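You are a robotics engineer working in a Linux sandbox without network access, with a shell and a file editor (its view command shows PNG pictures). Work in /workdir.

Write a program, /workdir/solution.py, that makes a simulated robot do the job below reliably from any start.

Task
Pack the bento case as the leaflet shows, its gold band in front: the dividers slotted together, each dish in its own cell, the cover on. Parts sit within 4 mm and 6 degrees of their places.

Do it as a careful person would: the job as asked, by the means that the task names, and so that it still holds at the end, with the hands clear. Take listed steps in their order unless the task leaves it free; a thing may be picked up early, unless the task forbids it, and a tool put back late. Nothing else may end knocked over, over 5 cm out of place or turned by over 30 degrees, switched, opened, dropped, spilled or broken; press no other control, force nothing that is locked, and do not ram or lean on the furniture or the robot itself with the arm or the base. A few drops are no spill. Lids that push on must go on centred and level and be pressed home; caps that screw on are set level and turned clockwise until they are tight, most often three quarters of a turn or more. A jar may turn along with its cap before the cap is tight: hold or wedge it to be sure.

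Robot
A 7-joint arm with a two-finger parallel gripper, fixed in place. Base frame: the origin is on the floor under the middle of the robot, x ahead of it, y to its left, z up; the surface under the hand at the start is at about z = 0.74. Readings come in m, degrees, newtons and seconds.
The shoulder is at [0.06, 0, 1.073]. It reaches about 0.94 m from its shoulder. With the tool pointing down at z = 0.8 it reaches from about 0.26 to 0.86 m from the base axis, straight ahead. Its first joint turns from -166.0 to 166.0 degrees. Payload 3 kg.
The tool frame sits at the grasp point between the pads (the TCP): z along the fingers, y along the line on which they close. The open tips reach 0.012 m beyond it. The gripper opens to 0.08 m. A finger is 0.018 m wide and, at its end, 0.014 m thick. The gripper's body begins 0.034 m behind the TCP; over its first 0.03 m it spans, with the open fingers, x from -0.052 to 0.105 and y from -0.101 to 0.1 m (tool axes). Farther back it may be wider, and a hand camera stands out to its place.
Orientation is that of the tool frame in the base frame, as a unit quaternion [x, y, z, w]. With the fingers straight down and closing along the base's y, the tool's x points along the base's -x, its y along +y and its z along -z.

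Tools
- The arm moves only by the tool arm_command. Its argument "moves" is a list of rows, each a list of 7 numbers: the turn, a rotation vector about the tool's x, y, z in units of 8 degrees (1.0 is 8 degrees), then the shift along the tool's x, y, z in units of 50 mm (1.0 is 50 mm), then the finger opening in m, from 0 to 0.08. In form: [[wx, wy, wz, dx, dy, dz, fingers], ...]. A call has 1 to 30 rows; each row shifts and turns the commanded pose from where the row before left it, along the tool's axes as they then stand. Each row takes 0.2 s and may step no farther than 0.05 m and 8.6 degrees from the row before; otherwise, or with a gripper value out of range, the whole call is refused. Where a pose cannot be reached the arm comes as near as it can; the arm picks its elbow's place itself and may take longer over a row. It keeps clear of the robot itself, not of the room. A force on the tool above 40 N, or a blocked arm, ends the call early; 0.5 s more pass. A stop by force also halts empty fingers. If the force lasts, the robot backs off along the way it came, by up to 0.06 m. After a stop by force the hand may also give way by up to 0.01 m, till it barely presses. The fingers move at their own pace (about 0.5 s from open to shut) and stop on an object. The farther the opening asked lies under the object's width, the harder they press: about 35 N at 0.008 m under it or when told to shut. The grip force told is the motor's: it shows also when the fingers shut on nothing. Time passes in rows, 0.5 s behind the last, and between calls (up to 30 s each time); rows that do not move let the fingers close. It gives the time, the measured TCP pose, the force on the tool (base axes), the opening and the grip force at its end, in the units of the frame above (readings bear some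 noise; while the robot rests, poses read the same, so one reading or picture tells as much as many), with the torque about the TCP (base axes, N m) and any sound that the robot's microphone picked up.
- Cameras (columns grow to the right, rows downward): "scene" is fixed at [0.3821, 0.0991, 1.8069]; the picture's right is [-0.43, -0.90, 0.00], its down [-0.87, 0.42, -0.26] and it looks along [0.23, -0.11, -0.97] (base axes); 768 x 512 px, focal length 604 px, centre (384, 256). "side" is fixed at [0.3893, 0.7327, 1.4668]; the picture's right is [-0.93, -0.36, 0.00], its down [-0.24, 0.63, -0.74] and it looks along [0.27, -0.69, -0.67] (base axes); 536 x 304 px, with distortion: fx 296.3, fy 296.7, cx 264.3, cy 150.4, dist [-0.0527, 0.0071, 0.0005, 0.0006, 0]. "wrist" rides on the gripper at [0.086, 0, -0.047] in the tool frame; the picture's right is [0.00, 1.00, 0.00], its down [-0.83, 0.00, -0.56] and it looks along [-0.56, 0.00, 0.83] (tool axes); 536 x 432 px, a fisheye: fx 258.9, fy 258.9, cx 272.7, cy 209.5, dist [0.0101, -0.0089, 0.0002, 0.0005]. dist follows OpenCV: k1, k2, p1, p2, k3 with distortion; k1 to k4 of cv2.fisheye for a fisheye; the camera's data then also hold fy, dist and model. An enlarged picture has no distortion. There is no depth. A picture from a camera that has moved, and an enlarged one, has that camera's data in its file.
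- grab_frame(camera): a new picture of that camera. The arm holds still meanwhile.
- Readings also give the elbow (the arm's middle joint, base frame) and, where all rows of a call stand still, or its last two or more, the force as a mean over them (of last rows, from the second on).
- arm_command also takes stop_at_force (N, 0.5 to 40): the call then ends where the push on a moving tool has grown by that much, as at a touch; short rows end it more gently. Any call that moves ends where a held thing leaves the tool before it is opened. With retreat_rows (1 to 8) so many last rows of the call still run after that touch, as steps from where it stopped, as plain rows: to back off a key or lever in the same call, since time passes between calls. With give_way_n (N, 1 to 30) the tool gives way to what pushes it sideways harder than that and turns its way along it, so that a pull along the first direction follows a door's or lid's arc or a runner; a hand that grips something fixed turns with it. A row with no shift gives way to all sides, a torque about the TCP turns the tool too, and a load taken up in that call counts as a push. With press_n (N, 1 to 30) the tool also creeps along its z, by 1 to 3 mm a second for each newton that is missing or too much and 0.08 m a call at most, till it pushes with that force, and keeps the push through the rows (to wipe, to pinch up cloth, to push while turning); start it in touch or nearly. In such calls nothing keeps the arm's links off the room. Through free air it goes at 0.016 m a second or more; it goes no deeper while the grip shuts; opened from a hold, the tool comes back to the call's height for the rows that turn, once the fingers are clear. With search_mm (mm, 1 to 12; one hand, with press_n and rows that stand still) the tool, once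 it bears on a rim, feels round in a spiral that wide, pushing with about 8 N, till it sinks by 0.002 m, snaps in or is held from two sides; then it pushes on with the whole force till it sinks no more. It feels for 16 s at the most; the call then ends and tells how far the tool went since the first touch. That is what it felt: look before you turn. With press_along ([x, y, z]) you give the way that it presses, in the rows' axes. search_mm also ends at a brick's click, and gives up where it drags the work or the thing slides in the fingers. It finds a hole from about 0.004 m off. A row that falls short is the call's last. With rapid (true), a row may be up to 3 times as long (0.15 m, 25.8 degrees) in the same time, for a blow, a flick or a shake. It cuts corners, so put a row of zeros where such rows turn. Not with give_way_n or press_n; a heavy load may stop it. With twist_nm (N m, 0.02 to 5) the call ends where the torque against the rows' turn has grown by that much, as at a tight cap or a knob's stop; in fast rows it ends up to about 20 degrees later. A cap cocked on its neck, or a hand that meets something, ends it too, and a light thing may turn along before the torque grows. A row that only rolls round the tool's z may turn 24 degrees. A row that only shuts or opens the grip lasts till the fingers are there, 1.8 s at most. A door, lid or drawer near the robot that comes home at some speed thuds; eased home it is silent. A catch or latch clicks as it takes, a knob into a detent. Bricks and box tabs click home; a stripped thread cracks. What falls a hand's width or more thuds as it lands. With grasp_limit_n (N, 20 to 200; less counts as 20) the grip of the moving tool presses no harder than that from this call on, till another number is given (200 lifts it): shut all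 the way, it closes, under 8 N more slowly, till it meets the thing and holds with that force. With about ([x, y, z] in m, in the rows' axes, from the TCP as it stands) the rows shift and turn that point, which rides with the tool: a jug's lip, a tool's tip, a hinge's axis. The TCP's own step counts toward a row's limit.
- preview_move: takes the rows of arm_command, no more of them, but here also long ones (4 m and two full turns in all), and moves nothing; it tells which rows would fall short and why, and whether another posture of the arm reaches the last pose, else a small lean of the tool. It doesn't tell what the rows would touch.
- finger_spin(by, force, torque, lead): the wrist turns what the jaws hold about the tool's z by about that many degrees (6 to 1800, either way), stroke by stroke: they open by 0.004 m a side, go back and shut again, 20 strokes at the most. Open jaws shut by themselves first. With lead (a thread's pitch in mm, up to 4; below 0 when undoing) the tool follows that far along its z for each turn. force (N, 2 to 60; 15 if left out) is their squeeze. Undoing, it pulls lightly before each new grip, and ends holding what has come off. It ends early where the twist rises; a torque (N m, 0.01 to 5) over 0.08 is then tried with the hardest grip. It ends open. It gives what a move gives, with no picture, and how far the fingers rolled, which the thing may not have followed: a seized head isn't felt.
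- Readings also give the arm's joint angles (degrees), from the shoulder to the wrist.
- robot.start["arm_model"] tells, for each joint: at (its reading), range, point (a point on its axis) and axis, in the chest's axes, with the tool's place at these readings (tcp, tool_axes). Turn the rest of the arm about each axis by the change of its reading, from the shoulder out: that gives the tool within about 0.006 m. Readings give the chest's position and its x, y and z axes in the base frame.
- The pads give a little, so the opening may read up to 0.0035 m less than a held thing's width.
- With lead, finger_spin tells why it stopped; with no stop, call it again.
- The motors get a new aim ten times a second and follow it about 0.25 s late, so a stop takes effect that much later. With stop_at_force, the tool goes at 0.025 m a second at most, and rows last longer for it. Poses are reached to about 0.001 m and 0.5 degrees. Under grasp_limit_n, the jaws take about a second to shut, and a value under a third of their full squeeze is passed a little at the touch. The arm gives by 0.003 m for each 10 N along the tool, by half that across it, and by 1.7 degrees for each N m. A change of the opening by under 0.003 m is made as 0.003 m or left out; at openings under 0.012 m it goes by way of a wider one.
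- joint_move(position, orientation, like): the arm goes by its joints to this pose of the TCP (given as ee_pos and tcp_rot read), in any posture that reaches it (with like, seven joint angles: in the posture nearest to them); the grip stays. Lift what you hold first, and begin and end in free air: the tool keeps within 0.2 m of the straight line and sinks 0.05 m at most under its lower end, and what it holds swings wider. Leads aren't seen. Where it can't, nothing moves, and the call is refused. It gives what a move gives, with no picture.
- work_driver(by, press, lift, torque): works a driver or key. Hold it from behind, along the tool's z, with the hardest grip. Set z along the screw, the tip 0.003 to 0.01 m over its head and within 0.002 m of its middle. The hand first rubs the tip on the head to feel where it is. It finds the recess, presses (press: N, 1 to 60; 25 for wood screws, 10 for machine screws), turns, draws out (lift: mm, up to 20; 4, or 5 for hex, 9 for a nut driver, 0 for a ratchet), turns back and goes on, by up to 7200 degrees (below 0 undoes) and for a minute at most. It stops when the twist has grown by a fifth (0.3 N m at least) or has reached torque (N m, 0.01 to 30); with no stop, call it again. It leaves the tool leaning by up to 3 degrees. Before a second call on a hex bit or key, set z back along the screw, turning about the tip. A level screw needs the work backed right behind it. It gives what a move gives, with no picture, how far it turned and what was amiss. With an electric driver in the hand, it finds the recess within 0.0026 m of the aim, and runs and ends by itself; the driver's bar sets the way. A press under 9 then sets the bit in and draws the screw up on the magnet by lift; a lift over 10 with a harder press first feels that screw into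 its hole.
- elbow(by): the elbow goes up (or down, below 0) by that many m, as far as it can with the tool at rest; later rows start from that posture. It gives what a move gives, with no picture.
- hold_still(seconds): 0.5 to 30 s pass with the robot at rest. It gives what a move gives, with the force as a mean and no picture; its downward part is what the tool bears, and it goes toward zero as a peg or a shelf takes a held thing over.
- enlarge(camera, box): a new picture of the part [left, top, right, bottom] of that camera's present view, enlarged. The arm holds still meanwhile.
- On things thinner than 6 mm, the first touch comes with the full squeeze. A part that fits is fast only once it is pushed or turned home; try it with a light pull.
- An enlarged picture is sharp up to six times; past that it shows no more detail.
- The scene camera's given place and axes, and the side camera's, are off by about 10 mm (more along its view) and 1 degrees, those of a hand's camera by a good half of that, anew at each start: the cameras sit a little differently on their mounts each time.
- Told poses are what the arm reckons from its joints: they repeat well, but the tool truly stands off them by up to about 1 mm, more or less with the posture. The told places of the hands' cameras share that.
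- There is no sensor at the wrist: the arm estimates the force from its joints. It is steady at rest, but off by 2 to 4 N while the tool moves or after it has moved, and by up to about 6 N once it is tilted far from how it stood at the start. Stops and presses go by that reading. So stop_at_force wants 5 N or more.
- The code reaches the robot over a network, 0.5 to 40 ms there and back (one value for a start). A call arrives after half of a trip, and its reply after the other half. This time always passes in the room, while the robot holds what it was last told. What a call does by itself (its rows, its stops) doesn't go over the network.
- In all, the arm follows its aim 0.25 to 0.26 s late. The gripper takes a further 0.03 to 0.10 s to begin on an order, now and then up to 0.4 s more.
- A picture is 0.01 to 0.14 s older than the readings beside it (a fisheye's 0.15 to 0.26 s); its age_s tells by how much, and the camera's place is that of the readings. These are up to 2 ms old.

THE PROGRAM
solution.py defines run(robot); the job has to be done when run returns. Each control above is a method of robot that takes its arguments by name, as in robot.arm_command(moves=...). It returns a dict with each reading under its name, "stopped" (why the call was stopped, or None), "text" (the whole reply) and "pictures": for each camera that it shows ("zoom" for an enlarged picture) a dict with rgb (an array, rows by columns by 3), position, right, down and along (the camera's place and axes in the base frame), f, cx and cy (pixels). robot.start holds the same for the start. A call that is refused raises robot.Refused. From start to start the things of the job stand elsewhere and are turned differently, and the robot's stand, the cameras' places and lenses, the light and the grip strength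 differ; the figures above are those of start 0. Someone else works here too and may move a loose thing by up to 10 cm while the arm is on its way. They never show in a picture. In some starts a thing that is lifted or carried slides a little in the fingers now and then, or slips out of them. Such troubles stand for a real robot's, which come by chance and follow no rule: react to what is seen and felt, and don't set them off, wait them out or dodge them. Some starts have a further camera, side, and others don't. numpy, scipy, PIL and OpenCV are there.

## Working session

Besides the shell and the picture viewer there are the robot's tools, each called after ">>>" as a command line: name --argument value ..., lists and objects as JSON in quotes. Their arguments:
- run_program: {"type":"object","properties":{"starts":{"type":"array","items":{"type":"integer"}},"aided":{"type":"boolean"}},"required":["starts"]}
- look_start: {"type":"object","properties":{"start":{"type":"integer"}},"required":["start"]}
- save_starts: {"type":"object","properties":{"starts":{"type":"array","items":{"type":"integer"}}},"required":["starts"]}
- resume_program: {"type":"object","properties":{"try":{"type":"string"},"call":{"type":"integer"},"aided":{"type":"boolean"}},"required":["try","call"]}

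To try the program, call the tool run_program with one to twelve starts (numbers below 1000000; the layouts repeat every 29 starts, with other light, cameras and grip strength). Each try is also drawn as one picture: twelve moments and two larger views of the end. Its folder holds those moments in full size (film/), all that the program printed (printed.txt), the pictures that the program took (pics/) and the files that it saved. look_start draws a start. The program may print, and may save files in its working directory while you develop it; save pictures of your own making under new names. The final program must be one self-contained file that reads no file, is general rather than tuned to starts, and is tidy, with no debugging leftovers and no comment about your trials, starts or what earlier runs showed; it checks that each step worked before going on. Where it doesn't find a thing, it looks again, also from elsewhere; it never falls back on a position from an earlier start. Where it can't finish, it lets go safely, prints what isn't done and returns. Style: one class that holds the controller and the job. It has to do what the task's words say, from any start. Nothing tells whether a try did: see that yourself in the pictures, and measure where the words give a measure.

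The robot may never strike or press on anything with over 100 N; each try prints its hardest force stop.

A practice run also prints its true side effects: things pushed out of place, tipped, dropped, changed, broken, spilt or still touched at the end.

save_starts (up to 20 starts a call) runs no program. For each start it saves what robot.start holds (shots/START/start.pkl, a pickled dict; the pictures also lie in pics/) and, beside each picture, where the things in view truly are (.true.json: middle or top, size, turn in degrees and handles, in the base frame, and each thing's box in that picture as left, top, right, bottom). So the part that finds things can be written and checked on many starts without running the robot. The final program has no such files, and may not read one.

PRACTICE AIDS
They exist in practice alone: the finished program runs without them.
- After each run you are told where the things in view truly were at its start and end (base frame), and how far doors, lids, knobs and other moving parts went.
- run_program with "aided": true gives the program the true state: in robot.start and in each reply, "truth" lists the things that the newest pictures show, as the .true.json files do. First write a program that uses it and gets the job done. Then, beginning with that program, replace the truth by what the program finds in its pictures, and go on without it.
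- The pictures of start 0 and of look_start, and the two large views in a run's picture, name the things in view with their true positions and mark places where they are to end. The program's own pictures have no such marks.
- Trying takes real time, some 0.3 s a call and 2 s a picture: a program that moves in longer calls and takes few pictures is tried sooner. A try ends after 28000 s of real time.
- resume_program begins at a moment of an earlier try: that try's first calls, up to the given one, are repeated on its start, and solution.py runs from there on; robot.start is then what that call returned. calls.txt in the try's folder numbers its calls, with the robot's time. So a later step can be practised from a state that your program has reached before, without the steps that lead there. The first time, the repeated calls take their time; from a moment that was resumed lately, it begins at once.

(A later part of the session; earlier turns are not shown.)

>>> run_program --starts '[133,135,136,137,138,139,140,141,142,143,144,145]' --aided true

```text
start 133: the program ran to its end; ended at 515 s after 358 calls; force stops 0; side effects: none; picture: runs/033_start133/film.png
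truly, at the start (base frame, m): bento case middle [0.538, 0.445, 0.756], turned -46.0 degrees; long green divider middle [0.256, 0.755, 0.761], turned 37.0 degrees; short pale divider middle [0.223, 0.797, 0.761], turned 37.0 degrees; long green divider middle [0.273, 0.733, 0.761], turned 37.0 degrees; short pale divider middle [0.24, 0.776, 0.761], turned 37.0 degrees; clear cover middle [0.354, 0.627, 0.79], turned -53.0 degrees; blue omelette dish middle [0.787, 0.194, 0.764], turned -52.0 degrees; yellow black bean dish middle [0.748, 0.362, 0.764], turned -52.0 degrees; green radish dish middle [0.68, 0.21, 0.764], turned -52.0 degrees; teal carrot dish middle [0.845, 0.24, 0.764], turned -52.0 degrees; purple knotweed dish middle [0.632, 0.271, 0.764], turned -52.0 degrees; white pork dish middle [0.797, 0.301, 0.764], turned -52.0 degrees; pink soy bean dish middle [0.729, 0.148, 0.764], turned -52.0 degrees; brown rice dish middle [0.69, 0.317, 0.764], turned -52.0 degrees; orange plum dish middle [0.738, 0.255, 0.764], turned -52.0 degrees; divider board middle [0.314, 0.678, 0.749], turned -53.0 degrees
truly, at the end (base frame, m): bento case middle [0.543, 0.444, 0.756], turned -46.0 degrees; long green divider middle [0.523, 0.424, 0.76], turned 134.0 degrees; short pale divider middle [0.565, 0.423, 0.76], turned 44.0 degrees; long green divider middle [0.564, 0.464, 0.76], turned 134.0 degrees; short pale divider middle [0.521, 0.466, 0.76], turned 44.0 degrees; clear cover middle [0.543, 0.445, 0.789], turned -46.0 degrees; blue omelette dish middle [0.541, 0.527, 0.77], turned -47.0 degrees; yellow black bean dish middle [0.584, 0.484, 0.77], turned -45.0 degrees; green radish dish middle [0.627, 0.439, 0.77], turned -45.0 degrees; teal carrot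 dish middle [0.501, 0.488, 0.77], turned -46.0 degrees; purple knotweed dish middle [0.544, 0.444, 0.77], turned -45.0 degrees; white pork dish middle [0.587, 0.4, 0.77], turned -46.0 degrees; pink soy bean dish middle [0.461, 0.448, 0.77], turned -46.0 degrees; brown rice dish middle [0.504, 0.404, 0.77], turned -45.0 degrees; orange plum dish middle [0.546, 0.361, 0.77], turned -45.0 degrees; bento leaflet middle [0.724, 0.684, 0.873], turned -39.0 degrees
Done: the bento case is packed.

start 135: the program ran to its end; ended at 468 s after 330 calls; force stops 0; side effects: none; picture: runs/033_start135/film.png
truly, at the start (base frame, m): bento case middle [0.655, -0.055, 0.756], turned -90.0 degrees; long green divider middle [0.648, 0.353, 0.761], turned 9.0 degrees; short pale divider middle [0.639, 0.406, 0.761], turned 9.0 degrees; long green divider middle [0.653, 0.327, 0.761], turned 9.0 degrees; short pale divider middle [0.644, 0.38, 0.761], turned 9.0 degrees; clear cover middle [0.675, 0.194, 0.79], turned -81.0 degrees; blue omelette dish middle [0.666, -0.409, 0.764], turned -99.0 degrees; yellow black bean dish middle [0.763, -0.267, 0.764], turned -99.0 degrees; green radish dish middle [0.605, -0.321, 0.764], turned -99.0 degrees; teal carrot dish middle [0.739, -0.421, 0.764], turned -99.0 degrees; purple knotweed dish middle [0.617, -0.244, 0.764], turned -99.0 degrees; white pork dish middle [0.751, -0.344, 0.764], turned -99.0 degrees; pink soy bean dish middle [0.593, -0.398, 0.764], turned -99.0 degrees; brown rice dish middle [0.69, -0.255, 0.764], turned -99.0 degrees; orange plum dish middle [0.678, -0.332, 0.764], turned -99.0 degrees; square steel tray middle [0.678, -0.332, 0.75], turned -99.0 degrees
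truly, at the end (base frame, m): bento case middle [0.657, -0.056, 0.756], turned -90.0 degrees; long green divider middle [0.629, -0.056, 0.76], turned 90.0 degrees; short pale divider middle [0.658, -0.087, 0.76], turned 0.0 degrees; long green divider middle [0.686, -0.056, 0.76], turned 90.0 degrees; short pale divider middle [0.658, -0.025, 0.76], turned 0.0 degrees; clear cover middle [0.658, -0.057, 0.789], turned -90.0 degrees; blue omelette dish middle [0.714, 0.004, 0.77], turned -91.0 degrees; yellow black bean dish middle [0.713, -0.056, 0.77], turned -90.0 degrees; green radish dish middle [0.713, -0.118, 0.77], turned -90.0 degrees; teal carrot dish middle [0.657, 0.005, 0.77], turned -90.0 degrees; purple knotweed dish middle [0.657, -0.057, 0.77], turned -90.0 degrees; white pork dish middle [0.656, -0.117, 0.77], turned -92.0 degrees; pink soy bean dish middle [0.601, 0.003, 0.77], turned -91.0 degrees; brown rice dish middle [0.6, -0.057, 0.77], turned -90.0 degrees; orange plum dish middle [0.601, -0.117, 0.77], turned -89.0 degrees; bento leaflet middle [0.935, -0.055, 0.873], turned -90.0 degrees
Done: the bento case is packed.

start 136: the program ran to its end; ended at 505 s after 362 calls; force stops 0; side effects: none; picture: runs/033_start136/film.png
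truly, at the start (base frame, m): bento case middle [0.641, -0.118, 0.756], turned -95.0 degrees; long green divider middle [0.695, 0.304, 0.761], turned -4.0 degrees; short pale divider middle [0.698, 0.358, 0.761], turned -4.0 degrees; long green divider middle [0.693, 0.277, 0.761], turned -4.0 degrees; short pale divider middle [0.696, 0.331, 0.761], turned -4.0 degrees; clear cover middle [0.666, 0.153, 0.79], turned 83.0 degrees; blue omelette dish middle [0.662, -0.465, 0.764], turned -90.0 degrees; yellow black bean dish middle [0.736, -0.309, 0.764], turned -90.0 degrees; green radish dish middle [0.588, -0.387, 0.764], turned -90.0 degrees; teal carrot dish middle [0.736, -0.465, 0.764], turned -90.0 degrees; purple knotweed dish middle [0.588, -0.309, 0.764], turned -90.0 degrees; white pork dish middle [0.736, -0.387, 0.764], turned -90.0 degrees; pink soy bean dish middle [0.588, -0.465, 0.764], turned -90.0 degrees; brown rice dish middle [0.662, -0.309, 0.764], turned -90.0 degrees; orange plum dish middle [0.662, -0.387, 0.764], turned -90.0 degrees; divider board middle [0.688, 0.209, 0.749], turned -94.0 degrees
truly, at the end (base frame, m): bento case middle [0.642, -0.12, 0.756], turned -95.0 degrees; long green divider middle [0.614, -0.117, 0.76], turned 85.0 degrees; short pale divider middle [0.645, -0.089, 0.76], turned -5.0 degrees; long green divider middle [0.67, -0.122, 0.76], turned 85.0 degrees; short pale divider middle [0.64, -0.15, 0.76], turned -5.0 degrees; clear cover middle [0.643, -0.12, 0.789], turned 85.0 degrees; blue omelette dish middle [0.704, -0.065, 0.77], turned -97.0 degrees; yellow black bean dish middle [0.698, -0.125, 0.77], turned -95.0 degrees; green radish dish middle [0.692, -0.187, 0.77], turned -95.0 degrees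; teal carrot dish middle [0.647, -0.059, 0.77], turned -96.0 degrees; purple knotweed dish middle [0.641, -0.12, 0.77], turned -95.0 degrees; white pork dish middle [0.636, -0.18, 0.77], turned -96.0 degrees; pink soy bean dish middle [0.591, -0.056, 0.77], turned -96.0 degrees; brown rice dish middle [0.585, -0.114, 0.77], turned -93.0 degrees; orange plum dish middle [0.58, -0.176, 0.77], turned -93.0 degrees; bento leaflet middle [0.938, -0.072, 0.873], turned -88.0 degrees
Done: the bento case is packed.

start 137: the program ran to its end; ended at 488 s after 345 calls; force stops 0; side effects: none; picture: runs/033_start137/film.png
truly, at the start (base frame, m): bento case middle [0.594, -0.114, 0.756], turned -95.0 degrees; long green divider middle [0.652, 0.297, 0.761], turned -7.0 degrees; short pale divider middle [0.658, 0.35, 0.761], turned -7.0 degrees; long green divider middle [0.649, 0.27, 0.761], turned -7.0 degrees; short pale divider middle [0.655, 0.324, 0.761], turned -7.0 degrees; clear cover middle [0.634, 0.137, 0.79], turned -97.0 degrees; blue omelette dish middle [0.617, -0.464, 0.764], turned -88.0 degrees; yellow black bean dish middle [0.686, -0.305, 0.764], turned -88.0 degrees; green radish dish middle [0.541, -0.388, 0.764], turned -88.0 degrees; teal carrot dish middle [0.691, -0.461, 0.764], turned -88.0 degrees; purple knotweed dish middle [0.538, -0.31, 0.764], turned -88.0 degrees; white pork dish middle [0.689, -0.383, 0.764], turned -88.0 degrees; pink soy bean dish middle [0.543, -0.466, 0.764], turned -88.0 degrees; brown rice dish middle [0.612, -0.308, 0.764], turned -88.0 degrees; orange plum dish middle [0.615, -0.386, 0.764], turned -88.0 degrees; divider board middle [0.641, 0.201, 0.749], turned -97.0 degrees
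truly, at the end (base frame, m): bento case middle [0.595, -0.117, 0.756], turned -96.0 degrees; long green divider middle [0.568, -0.114, 0.76], turned 84.0 degrees; short pale divider middle [0.593, -0.147, 0.76], turned -6.0 degrees; long green divider middle [0.624, -0.119, 0.76], turned 84.0 degrees; short pale divider middle [0.599, -0.086, 0.76], turned -6.0 degrees; clear cover middle [0.597, -0.116, 0.789], turned -96.0 degrees; blue omelette dish middle [0.658, -0.062, 0.77], turned -96.0 degrees; yellow black bean dish middle [0.653, -0.121, 0.77], turned -95.0 degrees; green radish dish middle [0.647, -0.184, 0.77], turned -95.0 degrees; teal carrot dish middle [0.602, -0.057, 0.77], turned -94.0 degrees; purple knotweed dish middle [0.596, -0.117, 0.77], turned -95.0 degrees; white pork dish middle [0.59, -0.177, 0.77], turned -97.0 degrees; pink soy bean dish middle [0.546, -0.051, 0.77], turned -96.0 degrees; brown rice dish middle [0.54, -0.112, 0.77], turned -95.0 degrees; orange plum dish middle [0.534, -0.172, 0.77], turned -95.0 degrees; bento leaflet middle [0.891, -0.107, 0.873], turned -88.0 degrees
Done: the bento case is packed.

start 138: the program ran to its end; ended at 477 s after 341 calls; force stops 0; side effects: none; picture: runs/033_start138/film.png
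truly, at the start (base frame, m): bento case middle [0.633, -0.008, 0.756], turned -83.0 degrees; long green divider middle [0.651, 0.404, 0.761], turned -2.0 degrees; short pale divider middle [0.653, 0.458, 0.761], turned -2.0 degrees; long green divider middle [0.65, 0.377, 0.761], turned -2.0 degrees; short pale divider middle [0.652, 0.431, 0.761], turned -2.0 degrees; clear cover middle [0.645, 0.243, 0.79], turned -92.0 degrees; blue omelette dish middle [0.627, -0.365, 0.764], turned -91.0 degrees; yellow black bean dish middle [0.704, -0.211, 0.764], turned -91.0 degrees; green radish dish middle [0.554, -0.285, 0.764], turned -91.0 degrees; teal carrot dish middle [0.701, -0.367, 0.764], turned -91.0 degrees; purple knotweed dish middle [0.556, -0.207, 0.764], turned -91.0 degrees; white pork dish middle [0.702, -0.289, 0.764], turned -91.0 degrees; pink soy bean dish middle [0.553, -0.363, 0.764], turned -91.0 degrees; brown rice dish middle [0.63, -0.209, 0.764], turned -91.0 degrees; orange plum dish middle [0.628, -0.287, 0.764], turned -91.0 degrees; divider board middle [0.647, 0.308, 0.749], turned -92.0 degrees
truly, at the end (base frame, m): bento case middle [0.636, -0.011, 0.756], turned -83.0 degrees; long green divider middle [0.664, -0.008, 0.76], turned 97.0 degrees; short pale divider middle [0.64, -0.041, 0.76], turned 7.0 degrees; long green divider middle [0.608, -0.015, 0.76], turned 97.0 degrees; short pale divider middle [0.633, 0.02, 0.76], turned 7.0 degrees; clear cover middle [0.637, -0.011, 0.789], turned -83.0 degrees; blue omelette dish middle [0.686, 0.057, 0.77], turned -82.0 degrees; yellow black bean dish middle [0.692, -0.004, 0.77], turned -82.0 degrees; green radish dish middle [0.7, -0.067, 0.77], turned -82.0 degrees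; teal carrot dish middle [0.63, 0.049, 0.77], turned -83.0 degrees; purple knotweed dish middle [0.637, -0.012, 0.77], turned -84.0 degrees; white pork dish middle [0.644, -0.072, 0.77], turned -83.0 degrees; pink soy bean dish middle [0.574, 0.042, 0.77], turned -83.0 degrees; brown rice dish middle [0.58, -0.02, 0.77], turned -83.0 degrees; orange plum dish middle [0.588, -0.078, 0.77], turned -83.0 degrees; bento leaflet middle [0.887, 0.015, 0.873], turned -89.0 degrees
Done: the bento case is packed.

start 139: the program ran to its end; ended at 510 s after 367 calls; force stops 0; side effects: none; picture: runs/033_start139/film.png
truly, at the start (base frame, m): bento case middle [0.496, 0.472, 0.756], turned -43.0 degrees; long green divider middle [0.22, 0.786, 0.761], turned 38.0 degrees; short pale divider middle [0.187, 0.828, 0.761], turned 38.0 degrees; long green divider middle [0.237, 0.765, 0.761], turned 38.0 degrees; short pale divider middle [0.203, 0.807, 0.761], turned 38.0 degrees; clear cover middle [0.312, 0.651, 0.79], turned -150.0 degrees; blue omelette dish middle [0.762, 0.234, 0.764], turned -43.0 degrees; yellow black bean dish middle [0.697, 0.394, 0.764], turned -43.0 degrees; green radish dish middle [0.654, 0.233, 0.764], turned -43.0 degrees; teal carrot dish middle [0.812, 0.288, 0.764], turned -43.0 degrees; purple knotweed dish middle [0.597, 0.286, 0.764], turned -43.0 degrees; white pork dish middle [0.755, 0.341, 0.764], turned -43.0 degrees; pink soy bean dish middle [0.711, 0.18, 0.764], turned -43.0 degrees; brown rice dish middle [0.647, 0.34, 0.764], turned -43.0 degrees; orange plum dish middle [0.704, 0.287, 0.764], turned -43.0 degrees; square steel tray middle [0.704, 0.287, 0.75], turned -43.0 degrees
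truly, at the end (base frame, m): bento case middle [0.498, 0.471, 0.756], turned -43.0 degrees; long green divider middle [0.479, 0.45, 0.76], turned 137.0 degrees; short pale divider middle [0.52, 0.45, 0.76], turned 47.0 degrees; long green divider middle [0.517, 0.491, 0.76], turned 137.0 degrees; short pale divider middle [0.475, 0.492, 0.76], turned 47.0 degrees; clear cover middle [0.312, 0.651, 0.79], turned -150.0 degrees; blue omelette dish middle [0.492, 0.554, 0.77], turned -42.0 degrees; yellow black bean dish middle [0.536, 0.512, 0.77], turned -43.0 degrees; green radish dish middle [0.582, 0.469, 0.77], turned -43.0 degrees; teal carrot dish middle [0.574, 0.287, 0.764], turned 148.0 degrees; purple knotweed dish middle [0.498, 0.47, 0.77], turned -44.0 degrees; white pork dish middle [0.543, 0.43, 0.77], turned -44.0 degrees; pink soy bean dish middle [0.415, 0.472, 0.77], turned -44.0 degrees; brown rice dish middle [0.459, 0.43, 0.77], turned -43.0 degrees; orange plum dish middle [0.504, 0.388, 0.77], turned -43.0 degrees; bento leaflet middle [0.725, 0.666, 0.873], turned -39.0 degrees
Not done: the dishes, the cover (the teal carrot dish is not to be seen).

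start 140: the program ran to its end; ended at 498 s after 350 calls; force stops 0; side effects: none; picture: runs/033_start140/film.png
truly, at the start (base frame, m): bento case middle [0.666, -0.069, 0.756], turned -89.0 degrees; long green divider middle [0.689, 0.35, 0.761], turned 1.0 degrees; short pale divider middle [0.688, 0.404, 0.761], turned 1.0 degrees; long green divider middle [0.689, 0.323, 0.761], turned 1.0 degrees; short pale divider middle [0.689, 0.377, 0.761], turned 1.0 degrees; clear cover middle [0.691, 0.189, 0.79], turned -89.0 degrees; blue omelette dish middle [0.675, -0.408, 0.764], turned -90.0 degrees; yellow black bean dish middle [0.749, -0.252, 0.764], turned -90.0 degrees; green radish dish middle [0.601, -0.33, 0.764], turned -90.0 degrees; teal carrot dish middle [0.749, -0.408, 0.764], turned -90.0 degrees; purple knotweed dish middle [0.601, -0.252, 0.764], turned -90.0 degrees; white pork dish middle [0.749, -0.33, 0.764], turned -90.0 degrees; pink soy bean dish middle [0.601, -0.408, 0.764], turned -90.0 degrees; brown rice dish middle [0.675, -0.252, 0.764], turned -90.0 degrees; orange plum dish middle [0.675, -0.33, 0.764], turned -90.0 degrees; divider board middle [0.69, 0.254, 0.749], turned -89.0 degrees
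truly, at the end (base frame, m): bento case middle [0.669, -0.072, 0.756], turned -89.0 degrees; long green divider middle [0.641, -0.072, 0.76], turned 91.0 degrees; short pale divider middle [0.669, -0.041, 0.76], turned 1.0 degrees; long green divider middle [0.697, -0.072, 0.76], turned 91.0 degrees; short pale divider middle [0.67, -0.102, 0.76], turned 1.0 degrees; clear cover middle [0.668, -0.072, 0.789], turned -89.0 degrees; blue omelette dish middle [0.725, -0.011, 0.77], turned -89.0 degrees; yellow black bean dish middle [0.725, -0.071, 0.77], turned -88.0 degrees; green radish dish middle [0.727, -0.133, 0.77], turned -87.0 degrees; teal carrot dish middle [0.667, -0.011, 0.77], turned -89.0 degrees; purple knotweed dish middle [0.669, -0.072, 0.77], turned -90.0 degrees; white pork dish middle [0.67, -0.133, 0.77], turned -89.0 degrees; pink soy bean dish middle [0.612, -0.013, 0.77], turned -90.0 degrees; brown rice dish middle [0.613, -0.074, 0.77], turned -88.0 degrees; orange plum dish middle [0.614, -0.135, 0.77], turned -89.0 degrees; bento leaflet middle [0.941, -0.062, 0.873], turned -90.0 degrees
Done: the bento case is packed.

start 141: the program ran to its end; ended at 551 s after 390 calls; force stops 0; side effects: none; picture: runs/033_start141/film.png
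truly, at the start (base frame, m): bento case middle [0.561, 0.401, 0.756], turned -39.0 degrees; long green divider middle [0.302, 0.717, 0.761], turned 45.0 degrees; short pale divider middle [0.264, 0.755, 0.761], turned 45.0 degrees; long green divider middle [0.321, 0.697, 0.761], turned 45.0 degrees; short pale divider middle [0.283, 0.736, 0.761], turned 45.0 degrees; clear cover middle [0.416, 0.603, 0.79], turned -45.0 degrees; blue omelette dish middle [0.83, 0.18, 0.764], turned -45.0 degrees; yellow black bean dish middle [0.773, 0.343, 0.764], turned -45.0 degrees; green radish dish middle [0.722, 0.183, 0.764], turned -45.0 degrees; teal carrot dish middle [0.882, 0.232, 0.764], turned -45.0 degrees; purple knotweed dish middle [0.667, 0.239, 0.764], turned -45.0 degrees; white pork dish middle [0.828, 0.287, 0.764], turned -45.0 degrees; pink soy bean dish middle [0.777, 0.128, 0.764], turned -45.0 degrees; brown rice dish middle [0.72, 0.291, 0.764], turned -45.0 degrees; orange plum dish middle [0.781, 0.216, 0.764], turned 132.0 degrees; divider board middle [0.37, 0.649, 0.749], turned -45.0 degrees
truly, at the end (base frame, m): bento case middle [0.562, 0.4, 0.756], turned -40.0 degrees; long green divider middle [0.579, 0.422, 0.76], turned 140.0 degrees; short pale divider middle [0.585, 0.381, 0.76], turned 50.0 degrees; long green divider middle [0.543, 0.379, 0.76], turned 140.0 degrees; short pale divider middle [0.538, 0.42, 0.76], turned 50.0 degrees; clear cover middle [0.561, 0.401, 0.789], turned -40.0 degrees; blue omelette dish middle [0.552, 0.482, 0.77], turned -40.0 degrees; yellow black bean dish middle [0.596, 0.443, 0.77], turned -40.0 degrees; green radish dish middle [0.645, 0.404, 0.77], turned -36.0 degrees; teal carrot dish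 middle [0.516, 0.439, 0.77], turned -40.0 degrees; purple knotweed dish middle [0.562, 0.401, 0.77], turned -41.0 degrees; white pork dish middle [0.608, 0.36, 0.77], turned -41.0 degrees; pink soy bean dish middle [0.479, 0.396, 0.77], turned -41.0 degrees; brown rice dish middle [0.526, 0.357, 0.77], turned -40.0 degrees; orange plum dish middle [0.572, 0.317, 0.77], turned -39.0 degrees; bento leaflet middle [0.756, 0.597, 0.873], turned -46.0 degrees
Done: the bento case is packed.

start 142: the program ran to its end; ended at 539 s after 378 calls; force stops 0; side effects: none; picture: runs/033_start142/film.png
truly, at the start (base frame, m): bento case middle [0.652, -0.045, 0.756], turned -90.0 degrees; long green divider middle [0.683, 0.352, 0.761], turned -1.0 degrees; short pale divider middle [0.684, 0.406, 0.761], turned -1.0 degrees; long green divider middle [0.683, 0.325, 0.761], turned -1.0 degrees; short pale divider middle [0.684, 0.379, 0.761], turned -1.0 degrees; clear cover middle [0.68, 0.191, 0.79], turned -91.0 degrees; blue omelette dish middle [0.675, -0.408, 0.764], turned -90.0 degrees; yellow black bean dish middle [0.749, -0.252, 0.764], turned -90.0 degrees; green radish dish middle [0.601, -0.33, 0.764], turned -90.0 degrees; teal carrot dish middle [0.749, -0.408, 0.764], turned -90.0 degrees; purple knotweed dish middle [0.601, -0.252, 0.764], turned -90.0 degrees; white pork dish middle [0.749, -0.33, 0.764], turned -90.0 degrees; pink soy bean dish middle [0.601, -0.408, 0.764], turned -90.0 degrees; brown rice dish middle [0.675, -0.252, 0.764], turned -90.0 degrees; orange plum dish middle [0.675, -0.33, 0.764], turned -90.0 degrees; divider board middle [0.681, 0.256, 0.749], turned -91.0 degrees
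truly, at the end (base frame, m): bento case middle [0.653, -0.048, 0.756], turned -90.0 degrees; long green divider middle [0.624, -0.048, 0.76], turned 90.0 degrees; short pale divider middle [0.652, -0.079, 0.76], turned 0.0 degrees; long green divider middle [0.681, -0.048, 0.76], turned 90.0 degrees; short pale divider middle [0.653, -0.017, 0.76], turned 0.0 degrees; clear cover middle [0.654, -0.047, 0.789], turned -90.0 degrees; blue omelette dish middle [0.709, 0.013, 0.77], turned -90.0 degrees; yellow black bean dish middle [0.71, -0.049, 0.77], turned -90.0 degrees; green radish dish middle [0.708, -0.11, 0.77], turned -91.0 degrees; teal carrot dish middle [0.652, 0.014, 0.77], turned -90.0 degrees; purple knotweed dish middle [0.652, -0.05, 0.77], turned -90.0 degrees; white pork dish middle [0.652, -0.108, 0.77], turned -91.0 degrees; pink soy bean dish middle [0.598, 0.013, 0.77], turned -88.0 degrees; brown rice dish middle [0.597, -0.048, 0.77], turned -88.0 degrees; orange plum dish middle [0.597, -0.11, 0.77], turned -87.0 degrees; bento leaflet middle [0.944, -0.046, 0.873], turned -87.0 degrees
Done: the bento case is packed.

start 143: the program ran to its end; ended at 504 s after 357 calls; force stops 0; side effects: none; picture: runs/033_start143/film.png
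truly, at the start (base frame, m): bento case middle [0.537, 0.46, 0.756], turned -45.0 degrees; long green divider middle [0.228, 0.729, 0.761], turned 54.0 degrees; short pale divider middle [0.184, 0.76, 0.761], turned 54.0 degrees; long green divider middle [0.25, 0.713, 0.761], turned 54.0 degrees; short pale divider middle [0.206, 0.744, 0.761], turned 54.0 degrees; clear cover middle [0.359, 0.635, 0.79], turned -36.0 degrees; blue omelette dish middle [0.795, 0.22, 0.764], turned -44.0 degrees; yellow black bean dish middle [0.734, 0.381, 0.764], turned -44.0 degrees; green radish dish middle [0.688, 0.22, 0.764], turned -44.0 degrees; teal carrot dish middle [0.846, 0.273, 0.764], turned -44.0 degrees; purple knotweed dish middle [0.631, 0.274, 0.764], turned -44.0 degrees; white pork dish middle [0.79, 0.327, 0.764], turned -44.0 degrees; pink soy bean dish middle [0.744, 0.166, 0.764], turned -44.0 degrees; brown rice dish middle [0.683, 0.328, 0.764], turned -44.0 degrees; orange plum dish middle [0.739, 0.274, 0.764], turned -44.0 degrees; square steel tray middle [0.739, 0.274, 0.75], turned -44.0 degrees
truly, at the end (base frame, m): bento case middle [0.542, 0.46, 0.756], turned -45.0 degrees; long green divider middle [0.522, 0.44, 0.76], turned 135.0 degrees; short pale divider middle [0.563, 0.439, 0.76], turned 45.0 degrees; long green divider middle [0.562, 0.479, 0.76], turned 135.0 degrees; short pale divider middle [0.519, 0.481, 0.76], turned 45.0 degrees; clear cover middle [0.543, 0.461, 0.789], turned -45.0 degrees; blue omelette dish middle [0.539, 0.543, 0.77], turned -45.0 degrees; yellow black bean dish middle [0.582, 0.5, 0.77], turned -45.0 degrees; green radish dish middle [0.626, 0.455, 0.77], turned -45.0 degrees; teal carrot dish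 middle [0.499, 0.504, 0.77], turned -45.0 degrees; purple knotweed dish middle [0.541, 0.46, 0.77], turned -45.0 degrees; white pork dish middle [0.585, 0.416, 0.77], turned -45.0 degrees; pink soy bean dish middle [0.459, 0.465, 0.77], turned -46.0 degrees; brown rice dish middle [0.502, 0.422, 0.77], turned -45.0 degrees; orange plum dish middle [0.545, 0.378, 0.77], turned -45.0 degrees; bento leaflet middle [0.766, 0.621, 0.873], turned -38.0 degrees
Done: the bento case is packed.

start 144: the program ran to its end; ended at 483 s after 347 calls; force stops 0; side effects: none; picture: runs/033_start144/film.png
truly, at the start (base frame, m): bento case middle [0.613, -0.016, 0.756], turned -90.0 degrees; long green divider middle [0.585, 0.394, 0.761], turned 4.0 degrees; short pale divider middle [0.582, 0.448, 0.761], turned 4.0 degrees; long green divider middle [0.587, 0.367, 0.761], turned 4.0 degrees; short pale divider middle [0.583, 0.421, 0.761], turned 4.0 degrees; clear cover middle [0.596, 0.233, 0.79], turned -86.0 degrees; blue omelette dish middle [0.605, -0.368, 0.764], turned -97.0 degrees; yellow black bean dish middle [0.698, -0.223, 0.764], turned -97.0 degrees; green radish dish middle [0.541, -0.281, 0.764], turned -97.0 degrees; teal carrot dish middle [0.678, -0.378, 0.764], turned -97.0 degrees; purple knotweed dish middle [0.551, -0.204, 0.764], turned -97.0 degrees; white pork dish middle [0.688, -0.3, 0.764], turned -97.0 degrees; pink soy bean dish middle [0.531, -0.359, 0.764], turned -97.0 degrees; brown rice dish middle [0.624, -0.213, 0.764], turned -97.0 degrees; orange plum dish middle [0.615, -0.291, 0.764], turned -97.0 degrees; divider board middle [0.592, 0.298, 0.749], turned -86.0 degrees
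truly, at the end (base frame, m): bento case middle [0.616, -0.018, 0.756], turned -90.0 degrees; long green divider middle [0.587, -0.018, 0.76], turned 90.0 degrees; short pale divider middle [0.616, -0.048, 0.76], turned 0.0 degrees; long green divider middle [0.644, -0.018, 0.76], turned 90.0 degrees; short pale divider middle [0.616, 0.013, 0.76], turned 0.0 degrees; clear cover middle [0.616, -0.018, 0.789], turned -90.0 degrees; blue omelette dish middle [0.673, 0.044, 0.77], turned -90.0 degrees; yellow black bean dish middle [0.673, -0.018, 0.77], turned -89.0 degrees; green radish dish middle [0.672, -0.08, 0.77], turned -89.0 degrees; teal carrot dish middle [0.616, 0.043, 0.77], turned -89.0 degrees; purple knotweed dish middle [0.618, -0.018, 0.77], turned -90.0 degrees; white pork dish middle [0.616, -0.079, 0.77], turned -90.0 degrees; pink soy bean dish middle [0.559, 0.043, 0.77], turned -88.0 degrees; brown rice dish middle [0.56, -0.017, 0.77], turned -89.0 degrees; orange plum dish middle [0.56, -0.079, 0.77], turned -91.0 degrees; bento leaflet middle [0.894, -0.015, 0.873], turned -90.0 degrees
Done: the bento case is packed.

start 145: the program ran to its end; ended at 255 s after 173 calls; force stops 0; side effects: none; picture: runs/033_start145/film.png
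truly, at the start (base frame, m): bento case middle [0.633, -0.018, 0.756], turned -95.0 degrees; long green divider middle [0.698, 0.395, 0.761], turned -2.0 degrees; short pale divider middle [0.699, 0.449, 0.761], turned -2.0 degrees; long green divider middle [0.697, 0.368, 0.761], turned -2.0 degrees; short pale divider middle [0.699, 0.422, 0.761], turned -2.0 degrees; clear cover middle [0.68, 0.227, 0.79], turned 174.0 degrees; blue omelette dish middle [0.659, -0.363, 0.764], turned -91.0 degrees; yellow black bean dish middle [0.735, -0.208, 0.764], turned -91.0 degrees; green radish dish middle [0.586, -0.283, 0.764], turned -91.0 degrees; teal carrot dish middle [0.733, -0.364, 0.764], turned -91.0 degrees; purple knotweed dish middle [0.587, -0.205, 0.764], turned -91.0 degrees; white pork dish middle [0.734, -0.286, 0.764], turned -91.0 degrees; pink soy bean dish middle [0.585, -0.361, 0.764], turned -91.0 degrees; brown rice dish middle [0.661, -0.207, 0.764], turned -91.0 degrees; orange plum dish middle [0.66, -0.285, 0.764], turned -91.0 degrees; square steel tray middle [0.66, -0.285, 0.75], turned -91.0 degrees
truly, at the end (base frame, m): bento case middle [0.634, -0.021, 0.756], turned -95.0 degrees; long green divider middle [0.607, -0.019, 0.76], turned 85.0 degrees; short pale divider middle [0.632, -0.051, 0.76], turned -5.0 degrees; long green divider middle [0.663, -0.024, 0.76], turned 85.0 degrees; short pale divider middle [0.638, 0.01, 0.76], turned -5.0 degrees; clear cover middle [0.68, 0.226, 0.79], turned 174.0 degrees; blue omelette dish middle [0.659, -0.363, 0.764], turned -91.0 degrees; yellow black bean dish middle [0.735, -0.208, 0.764], turned -91.0 degrees; green radish dish middle [0.586, -0.283, 0.764], turned -91.0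 degrees; teal carrot dish middle [0.733, -0.364, 0.764], turned -91.0 degrees; purple knotweed dish middle [0.613, -0.233, 0.764], turned -88.0 degrees; white pork dish middle [0.734, -0.286, 0.764], turned -91.0 degrees; pink soy bean dish middle [0.585, -0.361, 0.764], turned -91.0 degrees; brown rice dish middle [0.661, -0.207, 0.764], turned -91.0 degrees; orange plum dish middle [0.66, -0.285, 0.764], turned -91.0 degrees; bento leaflet middle [0.932, 0.008, 0.873], turned -90.0 degrees
Not done: the dishes, the cover (the purple knotweed dish is not to be seen).
```

```bash
cd /workdir; python dev/sm.py 033 | cut -c1-170
```

```text
== 033_start133 ['Done: the bento case is packed.'] t 512
  proud [-0.1, -0.2, -0.3, -0.0] seated [(0.91, -1.8), (1.0, -0.9), (0.88, -0.4), (0.79, -2.0)]
  packed [0.2, 0.7, 0.2, 0.6, 0.0, 0.7, 0.4, 0.9, 0.2] grips 10 sync 17 cover [[0.0, 0.6572]] [0.53, 0.52, 0.52]
     [432] MISSED 0.0 33.6
  true dishes 9 max 2.2 yaw [] div z [4.0, 4.0, 4.0, 4.0] cover [[-1.0, 1.0, 33.0, 0.0, 0.0]]
  aside [-0.2, -0.8, 0.1, -0.8, 0.0, -0.0, -0.4, -0.1, 0.2]
== 033_start135 ['Done: the bento case is packed.'] t 466
  proud [-0.0, -0.3, -0.1, -0.1] seated [(0.91, -1.6), (0.83, -0.1), (0.89, 0.2), (0.88, -1.0)]
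  packed [1.1, 0.9, 1.6, 1.2, 0.4, 0.7, 0.9, 1.4, 0.6] grips 9 sync 14 cover [[0.0, 2.27]] [0.45, 0.56, 0.45]
  true dishes 9 max 2.0 yaw [] div z [4.0, 4.0, 4.0, 4.0] cover [[1.0, 1.0, 33.0, 0.0, 0.0]]
  aside [-0.8, -0.9, -1.6, -1.1, -0.2, -0.4, 1.1, 1.1, 0.1]
== 033_start136 ['Done: the bento case is packed.'] t 502
  proud [-0.0, -0.1, -0.1, -0.3] seated [(0.91, -0.9), (0.82, 0.6), (0.76, 0.8), (0.86, -0.3)]
  packed [1.0, 0.5, 1.0, 1.5, 0.2, 0.4, 0.1, 0.4, 0.3] grips 11 sync 18 cover [[0.0, 1.45]] [0.52, 0.54, 0.58]
     [330] SLIPPED [0.5805, -0.1762, 0.8901]
  true dishes 9 max 2.0 yaw [] div z [4.0, 4.0, 4.0, 4.0] cover [[-0.0, 1.0, 33.0, -180.0, 0.0]]
  aside [-0.6, -0.7, -0.6, -1.5, 1.9, -0.1, 0.3, 0.1, 0.3, -0.4]
== 033_start137 ['Done: the bento case is packed.'] t 486
  proud [-0.4, -0.0, -0.1, -0.1] seated [(0.91, -1.5), (0.91, -0.2), (0.84, 0.0), (0.86, -1.4)]
  packed [0.1, 1.5, 0.5, 0.3, 0.4, 1.7, 0.5, 0.1, 1.4] grips 10 sync 15 cover [[0.0, 2.03]] [0.5, 0.54, 0.57]
  true dishes 9 max 3.2 yaw [] div z [4.0, 4.0, 4.0, 4.0] cover [[-1.0, 2.0, 33.0, 0.0, 0.0]]
  aside [-0.1, -2.3, 0.2, -0.1, -0.3, 0.2, 1.9, -0.3, 0.1, -1.0]
== 033_start138 ['Done: the bento case is packed.'] t 474
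  proud [0.4, -0.1, 0.0, -0.2] seated [(0.91, -1.0), (0.91, 0.0), (0.76, 0.2), (0.84, -0.8)]
  packed [0.5, 1.0, 1.8, 0.5, 0.6, 0.4, 0.4, 0.4, 0.4] grips 10 sync 15 cover [[0.0, 0.8938]] [0.43, 0.51, 0.43]
     [383] SLIPPED [0.7031, -0.2883, 0.8902]
  true dishes 9 max 3.2 yaw [] div z [4.0, 4.0, 4.0, 4.0] cover [[0.0, 1.0, 33.0, 0.0, 0.0]]
  aside [-0.6, -1.1, -1.8, 0.0, 0.4, 0.3, 0.4, -0.1, 0.1]
== 033_start139 ['Not done: the dishes, the cover (the teal carrot dish is not to be seen).'] t 504
  proud [0.2, 1.9, -0.1, -0.1] seated [(0.91, -1.6), (0.91, -0.1), (0.85, -0.2), (0.88, -1.6)]
  packed [0.5, 0.7, 0.1, 0.7, 0.5, 0.5, 0.5, 1.3] grips 10 sync 21 cover [] []
     [373] SLIPPED [0.7626, 0.2347, 0.8116]
     [458] SLIPPED [0.7699, 0.3147, 0.8902]
  true dishes 9 max 255.8 yaw [-169.0] div z [4.0, 4.0, 4.0, 4.0] cover [[-259.0, 5.0, 34.0, -107.0, 0.0]]
  aside [-0.6, -0.6, -0.1, -0.3, 0.0, 0.6, -0.3, 1.3]
== 033_start140 ['Done: the bento case is packed.'] t 495
  proud [4.2, 3.4, 3.6, -0.3] seated [(0.91, -1.1), (0.91, 0.1), (0.08, -11.2), (0.88, -0.8), (0.85, -1.1)]
  packed [0.3, 0.2, 0.3, 0.4, 0.1, 0.2, 0.2, 0.5, 0.6] grips 9 sync 15 cover [[0.0, 0.6158]] [0.47, 0.57, 0.58]
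     [131] SLIPPED [0.679, 0.3765, 0.7953]
  true dishes 9 max 1.4 yaw [] div z [4.0, 4.0, 4.0, 4.0] cover [[-0.0, -1.0, 33.0, 0.0, 0.0]]
  aside [-0.1, 0.0, -0.4, -0.4, -0.0, 0.1, -0.2, 0.6, -0.4]
== 033_start141 ['Done: the bento case is packed.'] t 549
  proud [-0.2, -0.5, -0.3, -0.3] seated [(0.91, -1.0), (0.91, 0.6), (0.86, 0.7), (0.86, -1.2)]
  packed [0.2, 0.7, 0.5, 0.3, 0.9, 0.7, 1.5, 0.9, 0.6] grips 13 sync 20 cover [[0.0, 1.22]] [0.47, 0.48, 0.48]
     [322] SLIPPED [0.7805, 0.2165, 0.8897]
     [430] SLIPPED [0.8282, 0.288, 0.8129]
  true dishes 9 max 2.2 yaw [4.0] div z [4.0, 4.0, 4.0, 4.0] cover [[-1.0, 0.0, 33.0, 0.0, 0.0]]
  aside [0.2, -0.3, -0.3, -0.1, 0.1, -0.5, 1.1, -0.1, 0.0, -0.1]
== 033_start142 ['Done: the bento case is packed.'] t 537
  proud [2.5, -0.2, 1.2, -0.2] seated [(0.91, -1.6), (0.91, 0.0), (0.87, 0.0), (0.86, -0.7)]
  packed [2.2, 1.5, 0.3, 0.9, 0.7, 0.9, 0.9, 1.0, 1.3] grips 12 sync 18 cover [[0.0, 1.87]] [0.48, 0.52, 0.6]
     [256] MISSED 0.0 16.1
  true dishes 9 max 2.2 yaw [] div z [4.0, 4.0, 4.0, 4.0] cover [[-1.0, 1.0, 33.0, 0.0, 0.0]]
  aside [-3.0, -2.1, -1.6, -0.4, 0.8, -0.2, 2.3, -0.7, -0.8, 0.9, -0.5]
== 033_start143 ['Done: the bento case is packed.'] t 501
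  proud [-0.2, -0.0, 0.0, -0.0] seated [(0.91, -0.9), (0.88, -0.0), (0.9, 0.0), (0.86, -1.1)]
  packed [0.8, 1.6, 2.0, 1.2, 0.7, 0.1, 0.3, 0.3, 0.8] grips 11 sync 16 cover [[0.0, 0.175]] [0.57, 0.61, 0.61]
  true dishes 9 max 2.2 yaw [] div z [4.0, 4.0, 4.0, 4.0] cover [[0.0, 1.0, 33.0, 0.0, 0.0]]
  aside [-0.5, -2.9, -1.5, 1.9, 1.1, 0.5, 0.4, -0.1, -0.2, 0.4, 0.3]
== 033_start144 ['Done: the bento case is packed.'] t 480
  proud [-0.1, 0.2, 0.4, 0.4] seated [(0.91, -1.7), (0.89, -0.0), (0.87, 0.0), (0.88, -1.6)]
  packed [1.5, 1.0, 0.2, 0.5, 0.4, 0.2, 0.8, 0.2, 0.4] grips 10 sync 15 cover [[0.0, 1.66]] [0.52, 0.6, 0.59]
  true dishes 9 max 2.0 yaw [] div z [4.0, 4.0, 4.0, 4.0] cover [[0.0, 0.0, 33.0, 0.0, 0.0]]
  aside [2.6, 0.7, -1.0, -0.3, -0.1, 0.2, 0.1, -0.7, -0.3, -0.4]
== 033_start145 ['Not done: the dishes, the cover (the purple knotweed dish is not to be seen).'] t 251
  proud [-0.3, -0.9, -0.5, -0.3] seated [(0.91, -1.5), (0.87, 0.6), (0.88, 1.1), (0.85, -0.7)]
     [207] MISSED 0.0 21.4
  true dishes 9 max 414.6 yaw [4.0, 4.0, 4.0, 4.0, 7.0, 4.0, 4.0, 4.0, 4.0] div z [4.0, 4.0, 4.0, 4.0] cover [[-250.0, 24.0, 34.0, -91.0, 0.0]]
```

```bash
cd /workdir; ls; wc -l src/*.py dev/*.py; cat mk.sh
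```

```text
dev
mk.sh
pics
runs
shots
solution.py
src
start0
tmp
   355 src/a_geom.py
    65 src/a_parts.py
    75 src/a_parts2.py
    75 src/a_parts3.py
   271 src/b_robot.py
   128 src/c_dividers.py
   154 src/d_dishes.py
    99 src/e_cover.py
    18 dev/c1.py
    18 dev/c2.py
    21 dev/c3.py
    15 dev/c4.py
    22 dev/d1.py
    41 dev/d2.py
    19 dev/dv.py
    40 dev/e.py
    29 dev/e1.py
    36 dev/e10.py
    32 dev/e11.py
    16 dev/e12.py
    40 dev/e2.py
    27 dev/e3.py
    28 dev/e4.py
    14 dev/e5.py
    53 dev/e6.py
     8 dev/e7.py
     8 dev/e8.py
    12 dev/e9.py
    11 dev/ed.py
    21 dev/f1.py
    37 dev/fit1.py
    11 dev/full.py
    15 dev/g1.py
    13 dev/g2.py
    31 dev/hook.py
    49 dev/kin.py
    15 dev/l1.py
    14 dev/l2.py
    55 dev/lib.py
    42 dev/m2.py
    21 dev/m3.py
    15 dev/mont.py
     9 dev/sh.py
    16 dev/sm.py
     4 dev/t0.py
    51 dev/t1.py
    24 dev/t2.py
    17 dev/t3.py
    13 dev/t4.py
     8 dev/t5.py
     9 dev/t6.py
    10 dev/t7.py
    14 dev/t8.py
    12 dev/t9.py
    47 dev/vis0.py
    25 dev/x1.py
  2328 total
#!/bin/bash
cd /workdir; cat src/a_*.py src/[b-z]_*.py dev/hook.py dev/$1.py > solution.py; python -c "import ast;ast.parse(open('solution.py').read())"
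```

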